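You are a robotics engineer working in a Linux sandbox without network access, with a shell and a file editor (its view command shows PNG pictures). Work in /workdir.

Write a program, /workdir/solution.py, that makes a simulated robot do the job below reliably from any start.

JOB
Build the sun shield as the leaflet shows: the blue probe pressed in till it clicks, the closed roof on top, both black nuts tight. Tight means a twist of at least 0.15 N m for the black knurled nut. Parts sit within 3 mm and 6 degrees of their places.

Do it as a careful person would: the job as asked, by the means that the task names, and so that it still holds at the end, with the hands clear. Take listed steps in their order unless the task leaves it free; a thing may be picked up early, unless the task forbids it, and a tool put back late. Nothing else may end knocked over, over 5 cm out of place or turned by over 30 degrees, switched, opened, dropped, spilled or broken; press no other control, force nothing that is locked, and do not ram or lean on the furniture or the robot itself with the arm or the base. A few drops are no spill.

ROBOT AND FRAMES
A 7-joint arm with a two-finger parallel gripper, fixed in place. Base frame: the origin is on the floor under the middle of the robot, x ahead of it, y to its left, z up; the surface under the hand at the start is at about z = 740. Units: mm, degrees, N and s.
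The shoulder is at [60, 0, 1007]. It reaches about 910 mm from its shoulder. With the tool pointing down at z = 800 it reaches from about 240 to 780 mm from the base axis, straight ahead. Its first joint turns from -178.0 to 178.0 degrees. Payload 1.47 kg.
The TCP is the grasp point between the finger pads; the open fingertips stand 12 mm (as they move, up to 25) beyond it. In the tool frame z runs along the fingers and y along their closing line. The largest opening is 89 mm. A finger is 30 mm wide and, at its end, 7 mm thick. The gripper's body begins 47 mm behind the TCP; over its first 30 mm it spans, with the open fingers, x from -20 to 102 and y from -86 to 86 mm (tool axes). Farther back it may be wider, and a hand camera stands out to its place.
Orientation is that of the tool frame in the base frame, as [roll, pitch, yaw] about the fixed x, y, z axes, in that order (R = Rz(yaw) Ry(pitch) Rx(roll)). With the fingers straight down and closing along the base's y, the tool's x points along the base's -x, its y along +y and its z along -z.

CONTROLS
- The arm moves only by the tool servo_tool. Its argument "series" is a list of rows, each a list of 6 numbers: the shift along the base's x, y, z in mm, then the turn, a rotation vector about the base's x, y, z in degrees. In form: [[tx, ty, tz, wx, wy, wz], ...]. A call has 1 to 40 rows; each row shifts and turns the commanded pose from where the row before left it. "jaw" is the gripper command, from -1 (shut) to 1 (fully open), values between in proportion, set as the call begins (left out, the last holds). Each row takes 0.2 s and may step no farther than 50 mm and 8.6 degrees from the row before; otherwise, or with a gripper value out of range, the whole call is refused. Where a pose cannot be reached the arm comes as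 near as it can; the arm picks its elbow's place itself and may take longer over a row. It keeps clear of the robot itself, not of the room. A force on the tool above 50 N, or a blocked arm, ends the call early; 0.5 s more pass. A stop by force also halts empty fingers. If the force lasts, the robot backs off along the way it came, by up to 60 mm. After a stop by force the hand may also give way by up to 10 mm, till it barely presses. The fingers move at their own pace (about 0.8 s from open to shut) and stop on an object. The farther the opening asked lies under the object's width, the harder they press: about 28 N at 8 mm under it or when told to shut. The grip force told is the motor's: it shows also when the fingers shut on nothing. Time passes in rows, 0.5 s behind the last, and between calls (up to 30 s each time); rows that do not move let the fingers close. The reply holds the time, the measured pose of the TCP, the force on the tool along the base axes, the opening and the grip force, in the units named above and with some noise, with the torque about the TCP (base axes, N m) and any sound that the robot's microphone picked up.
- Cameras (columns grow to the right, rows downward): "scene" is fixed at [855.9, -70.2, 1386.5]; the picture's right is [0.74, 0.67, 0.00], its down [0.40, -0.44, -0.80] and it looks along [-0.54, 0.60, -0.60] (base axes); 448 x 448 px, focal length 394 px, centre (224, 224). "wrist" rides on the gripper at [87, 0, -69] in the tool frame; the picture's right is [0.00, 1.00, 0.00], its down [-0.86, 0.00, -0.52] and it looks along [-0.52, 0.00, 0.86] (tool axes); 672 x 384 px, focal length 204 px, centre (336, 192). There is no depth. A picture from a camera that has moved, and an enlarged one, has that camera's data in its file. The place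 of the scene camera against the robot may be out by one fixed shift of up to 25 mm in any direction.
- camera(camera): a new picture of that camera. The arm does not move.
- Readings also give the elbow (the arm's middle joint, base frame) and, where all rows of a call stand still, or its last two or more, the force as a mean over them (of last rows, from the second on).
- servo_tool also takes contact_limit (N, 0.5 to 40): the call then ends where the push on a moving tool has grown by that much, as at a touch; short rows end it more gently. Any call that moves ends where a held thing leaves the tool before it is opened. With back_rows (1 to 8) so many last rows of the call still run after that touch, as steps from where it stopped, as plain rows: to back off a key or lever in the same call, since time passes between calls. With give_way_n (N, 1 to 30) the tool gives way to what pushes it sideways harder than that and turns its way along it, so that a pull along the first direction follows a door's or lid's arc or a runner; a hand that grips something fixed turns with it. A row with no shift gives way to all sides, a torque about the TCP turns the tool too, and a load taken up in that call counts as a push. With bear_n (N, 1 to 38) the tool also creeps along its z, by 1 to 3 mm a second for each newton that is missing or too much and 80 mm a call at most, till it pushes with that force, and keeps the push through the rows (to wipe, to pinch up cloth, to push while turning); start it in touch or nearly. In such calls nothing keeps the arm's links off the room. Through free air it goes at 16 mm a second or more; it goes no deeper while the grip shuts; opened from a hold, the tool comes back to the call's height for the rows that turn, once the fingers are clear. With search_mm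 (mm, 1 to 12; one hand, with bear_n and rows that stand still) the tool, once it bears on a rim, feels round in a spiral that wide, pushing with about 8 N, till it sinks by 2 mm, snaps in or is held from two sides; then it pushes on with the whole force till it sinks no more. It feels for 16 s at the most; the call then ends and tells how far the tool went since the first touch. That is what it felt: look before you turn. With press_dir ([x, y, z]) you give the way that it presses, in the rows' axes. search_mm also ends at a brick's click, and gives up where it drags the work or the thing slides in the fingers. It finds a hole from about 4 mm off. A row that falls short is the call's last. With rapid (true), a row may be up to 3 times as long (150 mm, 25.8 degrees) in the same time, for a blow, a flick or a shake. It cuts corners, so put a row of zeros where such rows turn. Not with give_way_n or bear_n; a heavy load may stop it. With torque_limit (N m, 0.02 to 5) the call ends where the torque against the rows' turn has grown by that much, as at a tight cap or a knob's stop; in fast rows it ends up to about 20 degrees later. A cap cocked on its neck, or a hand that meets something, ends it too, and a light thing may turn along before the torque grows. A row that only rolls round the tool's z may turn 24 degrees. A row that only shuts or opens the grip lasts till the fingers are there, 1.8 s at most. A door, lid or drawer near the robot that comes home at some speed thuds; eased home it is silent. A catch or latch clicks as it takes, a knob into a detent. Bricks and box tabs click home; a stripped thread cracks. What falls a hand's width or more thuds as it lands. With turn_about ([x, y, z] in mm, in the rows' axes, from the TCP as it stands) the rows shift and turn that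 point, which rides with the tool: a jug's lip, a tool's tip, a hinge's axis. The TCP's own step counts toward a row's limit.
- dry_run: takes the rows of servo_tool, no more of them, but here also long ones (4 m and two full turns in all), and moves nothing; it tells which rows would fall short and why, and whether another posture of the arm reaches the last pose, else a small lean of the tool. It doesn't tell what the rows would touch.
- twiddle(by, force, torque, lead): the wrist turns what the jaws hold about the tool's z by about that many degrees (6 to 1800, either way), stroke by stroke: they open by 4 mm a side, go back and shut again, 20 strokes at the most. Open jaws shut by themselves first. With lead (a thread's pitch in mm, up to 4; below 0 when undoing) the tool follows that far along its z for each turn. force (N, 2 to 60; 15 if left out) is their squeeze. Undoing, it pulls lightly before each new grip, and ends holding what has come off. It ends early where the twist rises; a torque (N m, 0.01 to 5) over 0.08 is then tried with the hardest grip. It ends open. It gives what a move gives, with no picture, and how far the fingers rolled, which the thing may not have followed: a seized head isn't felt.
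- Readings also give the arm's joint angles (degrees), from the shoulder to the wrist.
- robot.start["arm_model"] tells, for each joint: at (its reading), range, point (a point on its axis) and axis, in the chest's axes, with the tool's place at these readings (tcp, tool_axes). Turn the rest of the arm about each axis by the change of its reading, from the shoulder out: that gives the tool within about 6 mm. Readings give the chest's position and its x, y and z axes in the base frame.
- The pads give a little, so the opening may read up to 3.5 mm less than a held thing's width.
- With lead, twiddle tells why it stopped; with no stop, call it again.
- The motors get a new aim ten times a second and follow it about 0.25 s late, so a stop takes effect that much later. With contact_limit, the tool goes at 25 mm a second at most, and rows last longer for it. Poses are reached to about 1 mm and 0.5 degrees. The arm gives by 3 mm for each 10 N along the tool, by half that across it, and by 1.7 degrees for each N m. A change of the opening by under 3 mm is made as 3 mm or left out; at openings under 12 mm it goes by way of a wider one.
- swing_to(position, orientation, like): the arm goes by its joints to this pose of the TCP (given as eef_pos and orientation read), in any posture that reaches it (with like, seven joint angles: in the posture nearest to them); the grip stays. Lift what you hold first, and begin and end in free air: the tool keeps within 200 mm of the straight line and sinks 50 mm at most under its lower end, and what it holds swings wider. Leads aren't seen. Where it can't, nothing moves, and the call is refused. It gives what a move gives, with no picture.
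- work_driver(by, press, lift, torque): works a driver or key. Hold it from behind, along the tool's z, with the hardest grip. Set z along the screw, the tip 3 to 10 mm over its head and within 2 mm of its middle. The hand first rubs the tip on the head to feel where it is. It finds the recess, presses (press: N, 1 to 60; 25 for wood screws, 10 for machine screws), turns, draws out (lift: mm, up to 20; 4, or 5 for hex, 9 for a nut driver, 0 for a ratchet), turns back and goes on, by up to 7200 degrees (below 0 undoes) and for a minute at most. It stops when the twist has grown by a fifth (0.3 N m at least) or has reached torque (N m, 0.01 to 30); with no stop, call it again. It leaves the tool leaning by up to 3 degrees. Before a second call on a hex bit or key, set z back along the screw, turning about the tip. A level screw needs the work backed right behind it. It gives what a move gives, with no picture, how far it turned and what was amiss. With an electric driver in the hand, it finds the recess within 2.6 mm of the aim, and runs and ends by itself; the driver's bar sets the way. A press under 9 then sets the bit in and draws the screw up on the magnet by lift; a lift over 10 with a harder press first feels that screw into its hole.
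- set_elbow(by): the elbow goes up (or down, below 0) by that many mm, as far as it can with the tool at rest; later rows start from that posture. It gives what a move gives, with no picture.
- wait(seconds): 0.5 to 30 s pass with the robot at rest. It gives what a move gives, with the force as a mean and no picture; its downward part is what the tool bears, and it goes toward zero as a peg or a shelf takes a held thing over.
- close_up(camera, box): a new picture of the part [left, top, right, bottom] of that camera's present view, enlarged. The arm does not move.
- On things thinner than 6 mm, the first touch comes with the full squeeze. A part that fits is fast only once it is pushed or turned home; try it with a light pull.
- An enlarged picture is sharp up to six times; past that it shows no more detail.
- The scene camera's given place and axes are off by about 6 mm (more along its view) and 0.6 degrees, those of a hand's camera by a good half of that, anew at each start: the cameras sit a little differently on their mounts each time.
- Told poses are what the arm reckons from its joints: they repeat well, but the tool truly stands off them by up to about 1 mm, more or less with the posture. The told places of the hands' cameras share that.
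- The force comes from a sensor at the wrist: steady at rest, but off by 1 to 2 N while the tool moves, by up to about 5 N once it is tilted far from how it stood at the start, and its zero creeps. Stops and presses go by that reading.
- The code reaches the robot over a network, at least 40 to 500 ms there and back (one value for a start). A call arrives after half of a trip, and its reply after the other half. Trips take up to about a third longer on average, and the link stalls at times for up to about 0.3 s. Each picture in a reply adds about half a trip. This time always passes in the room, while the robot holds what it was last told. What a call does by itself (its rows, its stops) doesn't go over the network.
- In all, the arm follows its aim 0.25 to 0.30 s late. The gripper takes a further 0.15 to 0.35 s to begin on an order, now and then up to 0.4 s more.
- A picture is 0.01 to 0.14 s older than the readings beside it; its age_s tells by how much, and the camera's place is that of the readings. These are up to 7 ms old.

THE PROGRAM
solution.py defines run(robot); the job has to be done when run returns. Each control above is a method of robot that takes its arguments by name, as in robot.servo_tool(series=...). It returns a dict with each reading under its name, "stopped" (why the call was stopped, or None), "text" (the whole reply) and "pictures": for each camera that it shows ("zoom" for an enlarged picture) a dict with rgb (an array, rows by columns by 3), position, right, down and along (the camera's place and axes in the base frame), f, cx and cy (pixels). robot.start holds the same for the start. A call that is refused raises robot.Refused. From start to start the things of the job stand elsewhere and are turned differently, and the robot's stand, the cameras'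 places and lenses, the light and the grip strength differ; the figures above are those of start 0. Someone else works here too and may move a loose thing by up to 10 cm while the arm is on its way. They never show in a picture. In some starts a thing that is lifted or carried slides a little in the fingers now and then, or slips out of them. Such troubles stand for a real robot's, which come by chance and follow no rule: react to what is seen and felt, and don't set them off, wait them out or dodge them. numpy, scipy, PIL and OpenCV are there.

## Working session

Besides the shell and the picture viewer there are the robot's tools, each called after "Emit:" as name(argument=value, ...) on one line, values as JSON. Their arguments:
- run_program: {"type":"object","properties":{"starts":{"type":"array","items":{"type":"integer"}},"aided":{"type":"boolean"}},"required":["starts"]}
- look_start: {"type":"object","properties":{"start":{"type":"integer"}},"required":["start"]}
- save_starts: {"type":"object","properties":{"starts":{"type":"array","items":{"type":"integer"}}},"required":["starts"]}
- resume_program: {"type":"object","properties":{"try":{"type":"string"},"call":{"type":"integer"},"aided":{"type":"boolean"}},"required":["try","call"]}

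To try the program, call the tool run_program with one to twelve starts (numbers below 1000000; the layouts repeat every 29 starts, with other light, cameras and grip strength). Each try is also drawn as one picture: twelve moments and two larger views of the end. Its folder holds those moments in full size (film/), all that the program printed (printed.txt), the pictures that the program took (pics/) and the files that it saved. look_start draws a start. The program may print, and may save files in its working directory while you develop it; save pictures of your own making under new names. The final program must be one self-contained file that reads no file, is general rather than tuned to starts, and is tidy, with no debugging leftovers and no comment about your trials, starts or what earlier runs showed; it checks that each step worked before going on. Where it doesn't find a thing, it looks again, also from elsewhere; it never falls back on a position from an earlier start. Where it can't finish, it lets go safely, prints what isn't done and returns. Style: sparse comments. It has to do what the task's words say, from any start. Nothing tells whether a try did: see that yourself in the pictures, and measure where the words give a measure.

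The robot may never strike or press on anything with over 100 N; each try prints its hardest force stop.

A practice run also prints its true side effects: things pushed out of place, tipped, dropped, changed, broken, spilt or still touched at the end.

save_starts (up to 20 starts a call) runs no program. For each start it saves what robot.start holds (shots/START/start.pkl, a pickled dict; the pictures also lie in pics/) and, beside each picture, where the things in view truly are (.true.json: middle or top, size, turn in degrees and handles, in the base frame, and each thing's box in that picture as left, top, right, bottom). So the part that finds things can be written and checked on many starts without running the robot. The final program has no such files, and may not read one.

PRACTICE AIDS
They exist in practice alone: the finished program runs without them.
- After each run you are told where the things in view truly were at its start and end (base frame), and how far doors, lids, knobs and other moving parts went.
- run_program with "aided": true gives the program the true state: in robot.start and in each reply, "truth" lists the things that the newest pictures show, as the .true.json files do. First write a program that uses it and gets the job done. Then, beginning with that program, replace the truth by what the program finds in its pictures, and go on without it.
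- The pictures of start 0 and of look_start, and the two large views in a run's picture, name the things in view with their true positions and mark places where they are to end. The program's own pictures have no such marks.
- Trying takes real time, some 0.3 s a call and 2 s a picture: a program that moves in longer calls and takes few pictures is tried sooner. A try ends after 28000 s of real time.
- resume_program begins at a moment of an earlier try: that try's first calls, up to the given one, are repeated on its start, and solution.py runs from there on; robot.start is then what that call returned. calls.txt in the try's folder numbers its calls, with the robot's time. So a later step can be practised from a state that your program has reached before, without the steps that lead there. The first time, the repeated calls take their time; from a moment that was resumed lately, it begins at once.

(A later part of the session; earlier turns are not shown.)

```bash
cd /workdir && ls -la . src runs | head -100 && cat mk.sh && cat src/10_head.py src/20_view.py
```

```text
.:
total 164
drwxr-xr-x  7 agent agent  4096 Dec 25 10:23 .
drwxr-xr-x 22 root  root   4096 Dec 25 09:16 ..
-rw-r--r--  1 agent agent  4774 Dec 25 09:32 arm.py
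-rw-r--r--  1 agent agent  1939 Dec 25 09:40 dev.py
-rw-r--r--  1 agent agent   764 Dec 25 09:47 devlib.py
-rw-r--r--  1 agent agent   128 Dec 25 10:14 exp.py
-rw-r--r--  1 agent agent  1055 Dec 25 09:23 g.py
-rw-r--r--  1 agent agent  2794 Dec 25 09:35 ident.py
-rw-r--r--  1 agent agent  1330 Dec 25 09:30 kin.py
-rw-r--r--  1 agent agent  1627 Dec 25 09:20 lib0.py
-rw-r--r--  1 agent agent  2561 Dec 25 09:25 lib1.py
-rw-r--r--  1 agent agent   113 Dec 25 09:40 mk.sh
-rw-r--r--  1 agent agent   652 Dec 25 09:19 mont.py
-rw-r--r--  1 agent agent  1274 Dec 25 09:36 o.py
-rw-r--r--  1 agent agent   366 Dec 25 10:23 ov.py
drwxr-xr-x  2 agent agent  4096 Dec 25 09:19 pics
drwxr-xr-x 24 agent agent  4096 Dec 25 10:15 runs
drwxr-xr-x 14 agent agent  4096 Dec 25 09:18 shots
-rw-r--r--  1 agent agent   912 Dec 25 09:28 show.py
-rw-r--r--  1 agent agent 51059 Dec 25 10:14 solution.py
drwxr-xr-x  2 agent agent  4096 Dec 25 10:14 src
drwxr-xr-x  3 agent agent  4096 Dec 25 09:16 start0
-rw-r--r--  1 agent agent   641 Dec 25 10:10 t_h.py
-rw-r--r--  1 agent agent  3769 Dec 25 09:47 t_ident.py
-rw-r--r--  1 agent agent   982 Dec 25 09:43 t_reach.py
-rw-r--r--  1 agent agent  1230 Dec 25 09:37 t_spot.py
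-rw-r--r--  1 agent agent  2007 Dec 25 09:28 vis.py
-rw-r--r--  1 agent agent   276 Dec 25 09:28 x.pkl

runs:
total 96
drwxr-xr-x 24 agent agent 4096 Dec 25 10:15 .
drwxr-xr-x  7 agent agent 4096 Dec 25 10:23 ..
drwxr-xr-x  4 agent agent 4096 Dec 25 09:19 002_start11
drwxr-xr-x  4 agent agent 4096 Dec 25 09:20 003_start11
drwxr-xr-x  4 agent agent 4096 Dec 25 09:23 004_start7
drwxr-xr-x  4 agent agent 4096 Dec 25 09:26 005_start7
drwxr-xr-x  4 agent agent 4096 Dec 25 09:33 006_start0
drwxr-xr-x  4 agent agent 4096 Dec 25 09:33 006_start8
drwxr-xr-x  4 agent agent 4096 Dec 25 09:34 007_start30
drwxr-xr-x  4 agent agent 4096 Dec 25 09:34 007_start31
drwxr-xr-x  4 agent agent 4096 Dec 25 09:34 007_start33
drwxr-xr-x  4 agent agent 4096 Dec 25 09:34 007_start34
drwxr-xr-x  4 agent agent 4096 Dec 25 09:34 007_start35
drwxr-xr-x  4 agent agent 4096 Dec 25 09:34 007_start36
drwxr-xr-x  4 agent agent 4096 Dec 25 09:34 007_start39
drwxr-xr-x  4 agent agent 4096 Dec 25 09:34 007_start40
drwxr-xr-x  4 agent agent 4096 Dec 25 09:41 008_start3
drwxr-xr-x  4 agent agent 4096 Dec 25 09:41 008_start8
drwxr-xr-x  4 agent agent 4096 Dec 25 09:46 009_start10
drwxr-xr-x  4 agent agent 4096 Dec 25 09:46 009_start2
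drwxr-xr-x  4 agent agent 4096 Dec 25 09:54 010_start2
drwxr-xr-x  4 agent agent 4096 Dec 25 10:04 011_start2
drwxr-xr-x  4 agent agent 4096 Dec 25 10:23 012_start2
drwxr-xr-x  4 agent agent 4096 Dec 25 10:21 012_start8

src:
total 68
drwxr-xr-x 2 agent agent  4096 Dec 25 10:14 .
drwxr-xr-x 7 agent agent  4096 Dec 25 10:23 ..
-rw-r--r-- 1 agent agent  2617 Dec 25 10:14 10_head.py
-rw-r--r-- 1 agent agent  8472 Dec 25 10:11 20_view.py
-rw-r--r-- 1 agent agent  6820 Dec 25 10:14 30_fit.py
-rw-r--r-- 1 agent agent  7021 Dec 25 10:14 40_arm.py
-rw-r--r-- 1 agent agent  3109 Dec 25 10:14 45_grip.py
-rw-r--r-- 1 agent agent 20953 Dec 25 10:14 50_job.py
cat src/[1-8]*.py dev.py ${1:-exp.py} > solution.py; python3 -c "compile(open('solution.py').read(),'s','exec')"
"""Builds the sun shield: probe, three louvre rings, roof and two nuts."""
from collections import namedtuple
from functools import cached_property
from itertools import islice

import cv2
import numpy as np
from scipy.ndimage import gaussian_filter1d, map_coordinates
from scipy.optimize import least_squares
from scipy.spatial.transform import Rotation

X, Y, Z = np.eye(3)

# Part dimensions in mm; heights are above the bench.
BASE_R, BASE_H = 58.0, 14.0
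PLATE_H, SOCKET_H, ROD_H = 46.0, 57.0, 130.0
ROD_X = 30.0
SHELL_H = 18.0
NUT_R, NUT_H = 12.6, 14.0
PROBE_R, PLUG_END, CAP_END = 7.5, 20.0, 27.0
ROOF_TOP = PLATE_H + 4 * SHELL_H
PITCH, TORQUE = 0.7, 0.22

SAFE_H, HOVER, SPARE = 205.0, 45.0, 9.0
TILTS = (0, 12, -12, 22, 32)
ATTEMPTS = 8
# Shifts along and across the line of the rods, and turns, to try when a part does not go in.
SEARCH = [(0, 0, 0), (0, 0, 0), (0, 1.1, 0), (0, -1.1, 0), (1.1, 0, 0), (-1.1, 0, 0), (0, 0, 1.2), (0, 0, -1.2),
          (1.4, 1.4, 0), (-1.4, -1.4, 0), (1.4, -1.4, 0), (-1.4, 1.4, 0)]


class Retry(Exception):
    """This attempt at a step failed, and the step may be tried again."""


class GiveUp(Exception):
    """The job cannot be finished."""


def unit(v):
    return v / np.linalg.norm(v, axis=-1, keepdims=True)


def wrap(a):
    return (a + 180) % 360 - 180


def bearing(v):
    return np.degrees(np.arctan2(v[1], v[0]))


def heading(a):
    return np.array([np.cos(np.radians(a)), np.sin(np.radians(a)), 0.0])


def rot(w):
    return Rotation.from_rotvec(w, degrees=True).as_matrix()


def rotvec(R):
    return Rotation.from_matrix(R).as_rotvec(degrees=True)


def attitude(head, tilt=0.0):
    """Fingers down, camera towards `head`; a positive tilt swings the fingers that way too."""
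    return Rotation.from_euler('ZYX', [head, -tilt, 180], degrees=True).as_matrix()


def tip_reach(opening):
    """How far the fingertips stand beyond the TCP; they swing on 55 mm links."""
    return np.sqrt(55.0 ** 2 - (opening / 2 - 9.0) ** 2) - 30.05


class Pose:
    def __init__(self, p, R=np.eye(3)):
        self.p, self.R = np.array(p, float), R

    def __call__(self, points):
        return np.asarray(points, float) @ self.R.T + self.p

    def __matmul__(self, other):
        return Pose(self(other.p), self.R @ other.R)

    def inv(self):
        return Pose(-self.p @ self.R, self.R.T)

    def shifted(self, d):
        return Pose(self.p + d, self.R)

    def nudged(self, x):
        return self @ Pose(x[:3], rot(x[3:]))

    @property
    def yaw(self):
        return bearing(self.R[:, 0])


def flat(p, yaw):
    return Pose(p, rot(yaw * Z))


class View:
    """A picture, its camera's pose, and colour maps that tell the parts from the wood."""

    def __init__(self, picture, cam):
        self.cam, self.f = cam, picture['f']
        self.centre = np.array([picture['cx'], picture['cy']]) - 0.5
        self.rgb = picture['rgb'].astype(np.float32)
        r, g, b = np.moveaxis(self.rgb, 2, 0)
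        self.channels = {'light': b, 'dark': -r, 'blue': b - r, 'grey': 2 * (b - g)}

    def pixels(self, points, cam=None):
        cam = cam or self.cam
        d = (points - cam.p) @ cam.R
        return self.centre + self.f * d[..., :2] / np.maximum(d[..., 2:], 1.0)

    def inside(self, q, margin=3):
        h, w = self.rgb.shape[:2]
        return (q[..., 0] > margin) & (q[..., 0] < w - 1 - margin) & (q[..., 1] > margin) & (q[..., 1] < h - 1 - margin)

    def sample(self, image, points):
        q = self.pixels(points).astype(np.float32)
        return cv2.remap(image, q[..., 0], q[..., 1], cv2.INTER_LINEAR)

    @cached_property
    def classes(self):
        """Maps stacked in the order of WOOD, WHITE, DARK, BLUE (soft masks), REDNESS and SHADE."""
        r, g, b = np.moveaxis(cv2.GaussianBlur(self.rgb, (0, 0), 0.7) + 6, 2, 0)
        yellow, red = np.log(g / b), np.log(r / g)
        bench = (yellow > 0.12) & (red < 0.17) & (g > 70)
        tone, level = (np.median(yellow[bench]), np.median(g[bench])) if bench.mean() > 0.01 else (0.22, 160)

        def ramp(v, lo, hi):
            return np.clip((v - lo) / (hi - lo), 0, 1)

        wood = ramp(yellow, tone - 0.17, tone - 0.09)
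        blue = ramp(np.log(b / r), 0.45, 0.7) * ramp(-yellow, 0.2, 0.35)
        white = (1 - wood) * ramp(b / min(level, 215), 0.7, 0.95) * (1 - blue)
        dark = (1 - wood) * ramp(g / level, 0.85, 0.65) * ramp(red, 0.35, 0.2) * (1 - blue)
        return np.dstack([wood, white, dark, blue, red, np.log(g / level)]).astype(np.float32)


WOOD, WHITE, DARK, BLUE, REDNESS, SHADE = range(6)


class TopMap:
    """A view's colour classes, projected on the level plane through `centre`."""

    def __init__(self, view, centre, radius, cell=1.5):
        self.centre, self.cell = np.array(centre, float), cell
        axis = np.arange(-radius, radius + cell / 2, cell)
        self.points = np.dstack([*np.meshgrid(axis, axis), np.zeros((len(axis),) * 2)]) + self.centre
        self.seen = view.inside(view.pixels(self.points), 0)
        self.maps = view.sample(view.classes, self.points) * self.seen[..., None]

    def mean(self, layer, region, size, yaw=0):
        """Mean of a class over region(x, y), for the region laid at every cell."""
        axis = np.arange(-int(size / self.cell), int(size / self.cell) + 1) * self.cell
        x, y = np.meshgrid(axis, axis)
        c, s, _ = heading(yaw)
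        kernel = region(c * x + s * y, c * y - s * x).astype(np.float32)
        return cv2.filter2D(self.maps[..., layer], -1, kernel / kernel.sum(), borderType=cv2.BORDER_CONSTANT)

    def band(self, layer, inner, outer):
        return self.mean(layer, lambda x, y: (np.hypot(x, y) >= inner) & (np.hypot(x, y) <= outer), outer)

    def peaks(self, score, floor, apart):
        score = score.copy()
        while score.max() > floor:
            cell = np.unravel_index(score.argmax(), score.shape)
            yield cell, self.points[cell], score[cell]
            score[np.linalg.norm(self.points - self.points[cell], axis=2) < apart] = -1


def box_distance(x, y, a, b, r):
    """Signed distance from a rectangle of half sides a, b with corners of radius r."""
    u, v = np.abs(x) - a + r, np.abs(y) - b + r
    return np.hypot(np.maximum(u, 0), np.maximum(v, 0)) + np.minimum(np.maximum(u, v), 0) - r


Part = namedtuple('Part', 'kind pose score')


def spot_stands(view, centre, radius):
    top = TopMap(view, centre + BASE_H * Z, radius, 3.0)
    score = np.minimum(top.band(DARK, 35, 55) + 0.25, top.band(WOOD, 63, 74) + 0.1) - top.band(WOOD, 0, 52)
    for _, p, s in top.peaks(score, 0.75, 100):
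        plate = TopMap(view, p + (PLATE_H - BASE_H) * Z, 60)
        middle = (len(plate.points) // 2,) * 2
        fits = {yaw: plate.mean(DARK, lambda x, y: abs(box_distance(x, y, 43, 25, 12) - 6) < 4, 55, yaw)[middle]
                - plate.mean(DARK, lambda x, y: abs(box_distance(x, y, 43, 25, 12) + 6) < 4, 55, yaw)[middle]
                for yaw in range(-90, 90, 5)}
        yield Part('stand', flat(p - BASE_H * Z, max(fits, key=fits.get)), s)


def spot_shells(view, centre, radius):
    top = TopMap(view, centre + 10 * Z, radius, 2.0)

    def body(x, y):
        return (box_distance(x, y, 46, 28, 14) < -2) & (np.hypot(x, y) > 19)

    def border(x, y):
        return abs(box_distance(x, y, 46, 28, 14) - 6) < 3

    yaws = np.arange(-90, 90, 5)
    scores = np.array([top.mean(WHITE, body, 56, a) - top.mean(WHITE, border, 64, a) for a in yaws])
    closed = top.band(WHITE, 0, 9)
    for cell, p, s in top.peaks(scores.max(0), 0.72, 50):
        yaw = yaws[scores[(slice(None), *cell)].argmax()]
        yield Part('roof' if closed[cell] > 0.6 else 'ring', flat(p - 10 * Z, yaw), s)


def spot_nuts(view, centre, radius):
    top = TopMap(view, centre + 9 * Z, radius, 1.0)
    score = top.band(DARK, 3, 11) - top.band(DARK, 16, 21) - 2 * top.band(BLUE, 0, 21)
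    score[top.band(WOOD, 16, 24) < 0.35] = 0
    for _, p, s in top.peaks(score, 0.64, 20):
        yield Part('nut', flat(p - 9 * Z, 0), s)


def spot_probes(view, centre, radius):
    """The probe's frame lies in the middle of its blue body, with z towards the grey cap."""
    top = TopMap(view, centre + PROBE_R * Z, radius, 1.0)
    score = top.band(BLUE, 0, 8) - 2 * top.band(BLUE, 17, 26)
    score[top.band(WOOD, 14, 30) < 0.3] = 0
    for _, p, s in top.peaks(score, 0.45, 30):
        near = TopMap(view, p, 36, 1.0)
        middle = (len(near.points) // 2,) * 2
        fits = {yaw: 1.5 * near.mean(BLUE, lambda x, y: (abs(x) < 10) & (abs(y) < 7), 14, yaw)[middle]
                - near.mean(WOOD, lambda x, y: (abs(x - 18) < 6) & (abs(y) < 5), 26, yaw)[middle]
                + near.mean(WOOD, lambda x, y: (abs(x + 17) < 5) & (abs(y) < 7), 26, yaw)[middle] / 2
                for yaw in range(-180, 180, 6)}
        yield Part('probe', Pose(p, rot(max(fits, key=fits.get) * Z) @ rot(90 * Y)), s)


class Ground(TopMap):
    """What is bare bench round a place, and what stands on it."""

    def __init__(self, view, centre, radius):
        super().__init__(view, centre + 13 * Z, radius, 2.0)
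        wood, redness = self.maps[..., WOOD] > 0.5, self.band(REDNESS, 0, 2)
        tone = np.percentile(redness[wood], 15) if wood.any() else 0
        sure = (wood & (redness < tone + 0.07) & (self.band(SHADE, 0, 4) > -0.3)).astype(np.uint8)
        sure = cv2.morphologyEx(sure, cv2.MORPH_OPEN, np.ones((7, 7)))
        top = np.zeros_like(sure)
        patches = [c for c in cv2.findContours(sure, cv2.RETR_EXTERNAL, cv2.CHAIN_APPROX_SIMPLE)[0]
                   if cv2.contourArea(c) > 0.02 * sure.size]
        if patches:
            cv2.fillConvexPoly(top, cv2.convexHull(np.vstack(patches)), 1)
        bare = top & (wood & (redness < tone + 0.13) & ~self.wooden_blocks())
        self.clutter = cv2.erode(top, np.ones((5, 5))) & (1 - bare)
        self.room = self.cell * cv2.distanceTransform(np.pad(bare, 1), cv2.DIST_L2, 5)[1:-1, 1:-1]
        self.inland = self.cell * cv2.distanceTransform(1 - bare, cv2.DIST_L2, 5)

    def wooden_blocks(self):
        """The probe holder has the bench's colour, and gives itself away by its dark hole."""
        blocks = np.zeros(self.seen.shape, bool)
        score = (self.band(SHADE, 8, 15) - self.band(SHADE, 0, 3)) * (self.band(WOOD, 0, 17) > 0.9)
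        for cell, p, _ in self.peaks(score, 0.3, 30):
            contrast = {yaw: (self.mean(SHADE, lambda x, y: abs(box_distance(x, y, 20, 20, 0) + 2.5) < 2, 36, yaw)
                              - self.mean(SHADE, lambda x, y: abs(box_distance(x, y, 20, 20, 0) - 2.5) < 2, 36, yaw))[cell]
                        for yaw in range(0, 90, 6)}
            local = flat(p, max(contrast, key=contrast.get)).inv()(self.points)
            blocks |= box_distance(local[..., 0], local[..., 1], 21, 21, 0) < 0
        return blocks

    def at(self, image, points):
        """A map's values under some points."""
        cells = np.rint((points[:, :2] - self.points[0, 0, :2]) / self.cell).astype(int)
        column, row = np.clip(cells, 0, len(image) - 1).T
        return image[row, column]
```

```bash
cd /workdir && cat src/30_fit.py src/40_arm.py
```

```text
# A shape maps the camera's place, in the part's frame, to the edges that show from there.
# Across an edge, its channel falls in the direction of the normal.
Edge = namedtuple('Edge', 'points tangents normals channel')


def circle(radius, z, count=40, x=0.0):
    a = (np.arange(count) + 0.5) * 2 * np.pi / count
    normals = np.c_[np.cos(a), np.sin(a), 0 * a]
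    return radius * normals + [x, 0, z], np.cross(Z, normals), normals


def line(start, end, normal, count):
    start, end = np.array(start, float), np.array(end, float)
    return np.linspace(start, end, count), np.tile(unit(end - start), (count, 1)), np.tile(normal, (count, 1))


def sides(a, b, corner, z):
    """The straight parts of a rounded rectangle."""
    lines = [line([corner - a, s * b, z], [a - corner, s * b, z], s * Y, 24) for s in (1, -1)]
    lines += [line([s * a, corner - b, z], [s * a, b - corner, z], s * X, 14) for s in (1, -1)]
    return [np.vstack(column) for column in zip(*lines)]


def rim(curve, upper, lower, eye, channel):
    """Where a curve is outline; the faces that meet in it slope up by `upper` and `lower` degrees."""
    points, tangents, out = curve
    a, b = (out * np.cos(np.radians(s)) + Z * np.sin(np.radians(s)) for s in (upper, lower))
    keep = (np.sum((eye - points) * a, 1) > 0) != (np.sum((eye - points) * b, 1) > 0)
    return Edge(points[keep], tangents[keep], (a + b)[keep], channel)


def flanks(radius, low, high, eye, channel, count=14):
    spread = np.degrees(np.arccos(min(1.0, radius / max(np.hypot(eye[0], eye[1]), 1e-6))))
    normals = [heading(bearing(eye) + s * spread) for s in (1, -1)]
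    return [Edge(*line(radius * n + low * Z, radius * n + high * Z, n, count), channel) for n in normals]


def bore(radius, z, x=0.0):
    points, tangents, out = circle(radius, z, 28, x)
    return Edge(points, tangents, -out, 'light')


def base_shape(eye):
    return [rim(circle(BASE_R - 0.15, BASE_H, 120), 50, 0, eye, 'dark')]


def plate_shape(eye):
    return base_shape(eye) + [rim(sides(43.1, 25.1, 15, PLATE_H), 90, 0, eye, 'light')]


def stand_shape(eye):
    return plate_shape(eye) + [rim(circle(8.95, SOCKET_H), 90, 0, eye, 'dark'),
                               rim(circle(8.95, PLATE_H), 0, -90, eye, 'dark')]


def finger_shape(opening):
    tip, half = tip_reach(opening), opening / 2
    edges = [line([14, s * (half + 2.5), tip - 0.9], [14, s * (half + 5), tip - 0.9], Z, 12) for s in (1, -1)]
    edges += [line([15, s * (half + 7.3), tip - 8], [15, s * (half + 7.3), tip - 4], s * Y, 12) for s in (1, -1)]
    return lambda eye: [Edge(*e, 'dark') for e in edges]


def roof_shape(eye):
    return [rim(sides(46.05, 28, 16, 9), 50, 0, eye, 'light'), rim(sides(41.4, 23.4, 13, 14), 90, 50, eye, 'light'),
            rim(sides(46.05, 28, 16, 0), 0, -90, eye, 'grey'), bore(2.43, SHELL_H, ROD_X), bore(2.43, SHELL_H, -ROD_X)]


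def ring_shape(eye):
    return roof_shape(eye) + [bore(15.7, 14)]


def nut_shape(eye):
    return [rim(circle(NUT_R, NUT_H, 60), 90, 0, eye, 'dark'), rim(circle(NUT_R, 4.2, 60), 0, -90, eye, 'dark'),
            bore(2.27, NUT_H), *flanks(NUT_R, 6, 12, eye, 'dark', 6)]


def probe_shape(eye):
    edges = flanks(PROBE_R - 0.05, -9, 9, eye, 'blue') + flanks(6.05, 14, 22, eye, 'grey', 10)
    edges += [rim(circle(PROBE_R, -10), 0, -90, eye, 'blue'), rim(circle(3.8, CAP_END), 90, 30, eye, 'grey'),
              rim(circle(6.05, 23.6), 30, 0, eye, 'grey')]
    return edges


def trace_edge(view, cam, pose, edge, reach):
    """Finds an edge within `reach` mm; gives model points, found pixels and normals in mm per pixel."""
    points = pose(edge.points)
    at = view.pixels(points, cam)
    along = view.pixels(pose(edge.points + 0.01 * edge.tangents), cam) - at + 1e-9
    along = unit(along)
    across = np.c_[along[:, 1], -along[:, 0]]
    across *= np.sign(np.sum((view.pixels(pose(edge.points + 0.01 * edge.normals), cam) - at) * across, 1))[:, None]
    scale = view.f / np.maximum((points - cam.p) @ cam.R[:, 2], 20)
    span = max(3, int(reach * np.median(scale)))
    steps = np.arange(-span - 2, span + 2.1, 0.5)
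    profile = 0
    for offset in (-1.5, 0, 1.5):
        q = (at + offset * along)[:, None] + steps[:, None] * across[:, None]
        profile = profile + map_coordinates(view.channels[edge.channel], [q[..., 1], q[..., 0]],
                                            order=1, mode='nearest') / 3
    fall = -2 * gaussian_filter1d(profile, 2.0, axis=1, order=1, mode='nearest')
    i = np.argmax((fall * np.exp(-0.5 * (steps / span) ** 2))[:, 4:-4], 1) + 4
    row = np.arange(len(at))
    for _ in range(2):
        i = np.clip(i + (fall[row, i + 1] > fall[row, i]) - (fall[row, i - 1] > fall[row, i]), 2, len(steps) - 3)
    before, peak, after = fall[row, i - 1], fall[row, i], fall[row, i + 1]
    found = at + (steps[i] + 0.25 * (before - after) / np.minimum(before - 2 * peak + after, -1e-6))[:, None] * across
    good = (peak > 2) & (peak >= before) & (peak >= after) & view.inside(found)
    return edge.points[good], found[good], (across / scale[:, None])[good]


def adjust(scene, slack, reaches):
    """Fits the unknowns x of scene(x), a list of (view, camera, pose, shape), to the pictures' edges.

    `slack` is how far each unknown may be expected to stray. Gives x and the share of edges that match.
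    """
    slack = np.array(slack, float)
    x = np.zeros(len(slack))
    for reach in reaches:
        traces, total = [], 0
        for view, cam, pose, shape in scene(x):
            edges = [e for e in shape(pose.inv()(cam.p)) if len(e.points)]
            total += sum(len(e.points) for e in edges)
            traces.append([np.vstack(c) for c in zip(*(trace_edge(view, cam, pose, e, reach) for e in edges))])

        def misses(x):
            return np.concatenate([np.sum((view.pixels(pose(points), cam) - found) * across, 1)
                                   for (view, cam, pose, _), (points, found, across) in zip(scene(x), traces)])

        soft = max(reach / 5, 0.15)

        def cost(x):
            miss = misses(x)
            return np.r_[np.sign(miss) * soft * np.sqrt(np.log1p((miss / soft) ** 2)), 0.5 * x / slack]

        x = least_squares(cost, x, x_scale=slack, max_nfev=15).x
    return x, np.sum(np.abs(misses(x)) < 0.45) / total


def fit(view, shape, pose, slack, reaches=(5, 2.5, 1.2, 0.7)):
    x, match = adjust(lambda x: [(view, view.cam, pose.nudged(x), shape)], slack, reaches)
    return pose.nudged(x), match


def fit_lying(view, shape, pose):
    """Fits a part that lies on the bench: it can only shift and turn in that plane."""
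    def moved(x):
        return Pose(pose.p + [x[0], x[1], 0], rot(x[2] * Z) @ pose.R)

    x, match = adjust(lambda x: [(view, view.cam, moved(x), shape)], [5, 5, 6], (6, 3, 1.5, 0.7))
    return moved(x), match


class Arm:
    """Checked moves, with a model of the joints to choose postures."""

    def __init__(self, robot):
        self.robot = robot
        model = robot.start['arm_model']
        chest = np.array(robot.start['chest position'])
        self.zero = np.array(model['at'])
        self.low, self.high = (np.array(model['range']) + [6, -6]).T
        self.low[3] = 36  # keeps the elbow from locking straight
        self.points, self.axes = np.array(model['point']) + chest, unit(np.array(model['axis']))
        self.home = Pose(np.array(model['tcp']) + chest, Rotation.from_matrix(np.array(model['tool_axes']).T).as_matrix())
        self.heard = []
        self.read(robot.start)
        self.aim, self.idle = self.tool, self.force

    def read(self, reply):
        self.reply = reply
        self.tool = Pose(reply['eef_pos'], Rotation.from_euler('xyz', reply['orientation'], degrees=True).as_matrix())
        self.force = np.array(reply.get('mean force', reply['ft_force']))
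        self.width = reply['grip_width']
        self.heard += [line for line in reply['text'].splitlines() if line.startswith('heard')]
        return reply

    def forward(self, angles):
        chain, joints = Pose(np.zeros(3)), []
        for R, point in zip(rot(self.axes * (angles - self.zero)[:, None]), self.points):
            joints.append(chain(point))
            chain = chain @ Pose(point - R @ point, R)
        return chain @ self.home, np.array(joints)

    def posture(self, goal):
        """Joint angles for a pose with the elbow up, or None if it is out of reach."""
        side = bearing(goal(-200 * Z) - self.points[0])
        lean = np.degrees(np.arcsin(goal.R[:, 2] @ heading(side)))
        roll = wrap(side - bearing(goal.R[:, 1]) - 90)
        seed = [side, 20, 0, 100, 0, np.clip(60 - 2 * lean, -70, 110), np.clip(roll, -155, 155)]

        def error(angles):
            tool = self.forward(angles)[0]
            return np.r_[tool.p - goal.p, 3 * rotvec(tool.R @ goal.R.T), 0.01 * angles[2]]

        best = least_squares(error, seed, bounds=(self.low, self.high), max_nfev=40)
        return best.x if np.linalg.norm(best.fun[:6]) < 0.5 and abs(best.x[2]) < 45 else None

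    def swing(self, goal):
        angles = self.posture(goal)
        if angles is None:
            raise Retry('a pose is out of reach')
        orientation = Rotation.from_matrix(goal.R).as_euler('xyz', degrees=True)
        try:
            self.read(self.robot.swing_to(position=goal.p.tolist(), orientation=orientation.tolist(),
                                          like=angles.tolist()))
        except self.robot.Refused:
            raise Retry('the arm cannot swing to a pose') from None
        self.arrived(goal, 'the arm was stopped on its way')

    def arrived(self, goal, complaint=None):
        off = np.linalg.norm(self.tool.p - goal.p)
        there = not self.reply['stopped'] and off < 6 and np.linalg.norm(rotvec(self.tool.R @ goal.R.T)) < 3
        self.aim = goal if there else self.tool
        if complaint and not there:
            raise Retry(complaint)
        return there

    def rows(self, goal, step):
        shift, turn = goal.p - self.aim.p, rotvec(goal.R @ self.aim.R.T)
        count = int(np.clip(np.ceil(max(np.linalg.norm(shift) / step, np.linalg.norm(turn) / 7)), 1, 40))
        return [(np.r_[shift, turn] / count).tolist()] * count

    def move(self, goal, step=30):
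        self.read(self.robot.servo_tool(series=self.rows(goal, step)))
        self.arrived(goal, 'a move fell short')

    def feel(self, goal, limit, step=5):
        """Moves until something is touched; tells whether the goal was reached freely."""
        start, way = self.aim.p, unit(goal.p - self.aim.p + 1e-9)
        self.read(self.robot.servo_tool(series=self.rows(goal, step), contact_limit=limit))
        if self.arrived(goal):
            return True
        if 'as much as was asked' in self.reply['text']:
            self.aim = Pose(start + way * ((self.tool.p - start) @ way), goal.R)
        return False

    def settle(self, goal):
        """Moves in free air and takes out what the joints' sticking leaves over."""
        self.move(goal, 10)
        for _ in range(3):
            miss = goal.p - self.tool.p
            if np.linalg.norm(miss[:2]) < 0.5 and abs(miss[2]) < 1:
                break
            self.aim = goal.shifted(-0.6 * miss)
            self.move(goal)

    def lower(self, height, limit):
        """Goes down to `height` or on to something firm, and yields to what pushes from the side."""
        for _ in range(6):
            before = self.tool.p[2]
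            if self.feel(Pose(np.r_[self.aim.p[:2], height], self.aim.R), limit, 3):
                return
            self.hold_still()
            side = np.r_[(self.force - self.idle)[:2], 0]
            if np.linalg.norm(side) > 1.2:
                self.move(self.aim.shifted(0.2 * side))
            elif before - self.tool.p[2] < 1:
                return

    def tare(self):
        self.hold_still()
        self.idle = self.force

    def hold_still(self, rows=3, **options):
        return self.read(self.robot.servo_tool(series=[[0.0] * 6] * rows, **options))

    def jaws(self, opening):
        self.hold_still(1, jaw=float(np.clip(opening / 44.5 - 1, -1, 1)))


class Eye:
    """The hand camera, with its true place on the tool."""

    def __init__(self, robot, arm):
        self.robot, self.arm = robot, arm
        picture = robot.start['pictures']['wrist']
        self.told_mount = arm.tool.inv() @ self.told(picture)
        self.mount = self.told_mount
        self.f, self.size = picture['f'], np.array(picture['rgb'].shape[1::-1])

    @staticmethod
    def told(picture):
        axes = np.c_[picture['right'], picture['down'], picture['along']]
        return Pose(picture['position'], Rotation.from_matrix(axes).as_matrix())

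    def view(self, picture):
        tool = self.told(picture) @ self.told_mount.inv()
        view = View(picture, tool @ self.mount)
        view.tool = tool
        return view

    def wide(self):
        return self.view(self.robot.camera(camera='wrist')['pictures']['wrist'])

    def close(self, centre, radius):
        """An enlarged picture of the ball round `centre`."""
        d = (self.arm.tool @ self.mount).inv()(centre)
        depth = max(d[2], 30)
        half = self.f * radius * np.hypot(depth, d[1]) / depth ** 2
        box = self.size * np.clip(2 * half / self.size[1], 1 / 6, 1)
        corner = np.clip(self.size / 2 + self.f * d[:2] / depth - box / 2, 0, self.size - box)
        reply = self.robot.close_up(camera='wrist', box=np.r_[corner, corner + box].tolist())
        return self.view(reply['pictures']['zoom'])

    def facing(self, target, R, distance, slant):
        """The tool pose that sees `target` on a ray `slant` degrees off the tool's z."""
        ray = np.array([-np.sin(np.radians(slant)), 0, np.cos(np.radians(slant))])
        return Pose(target - R @ (self.mount.p + distance * ray), R)
```

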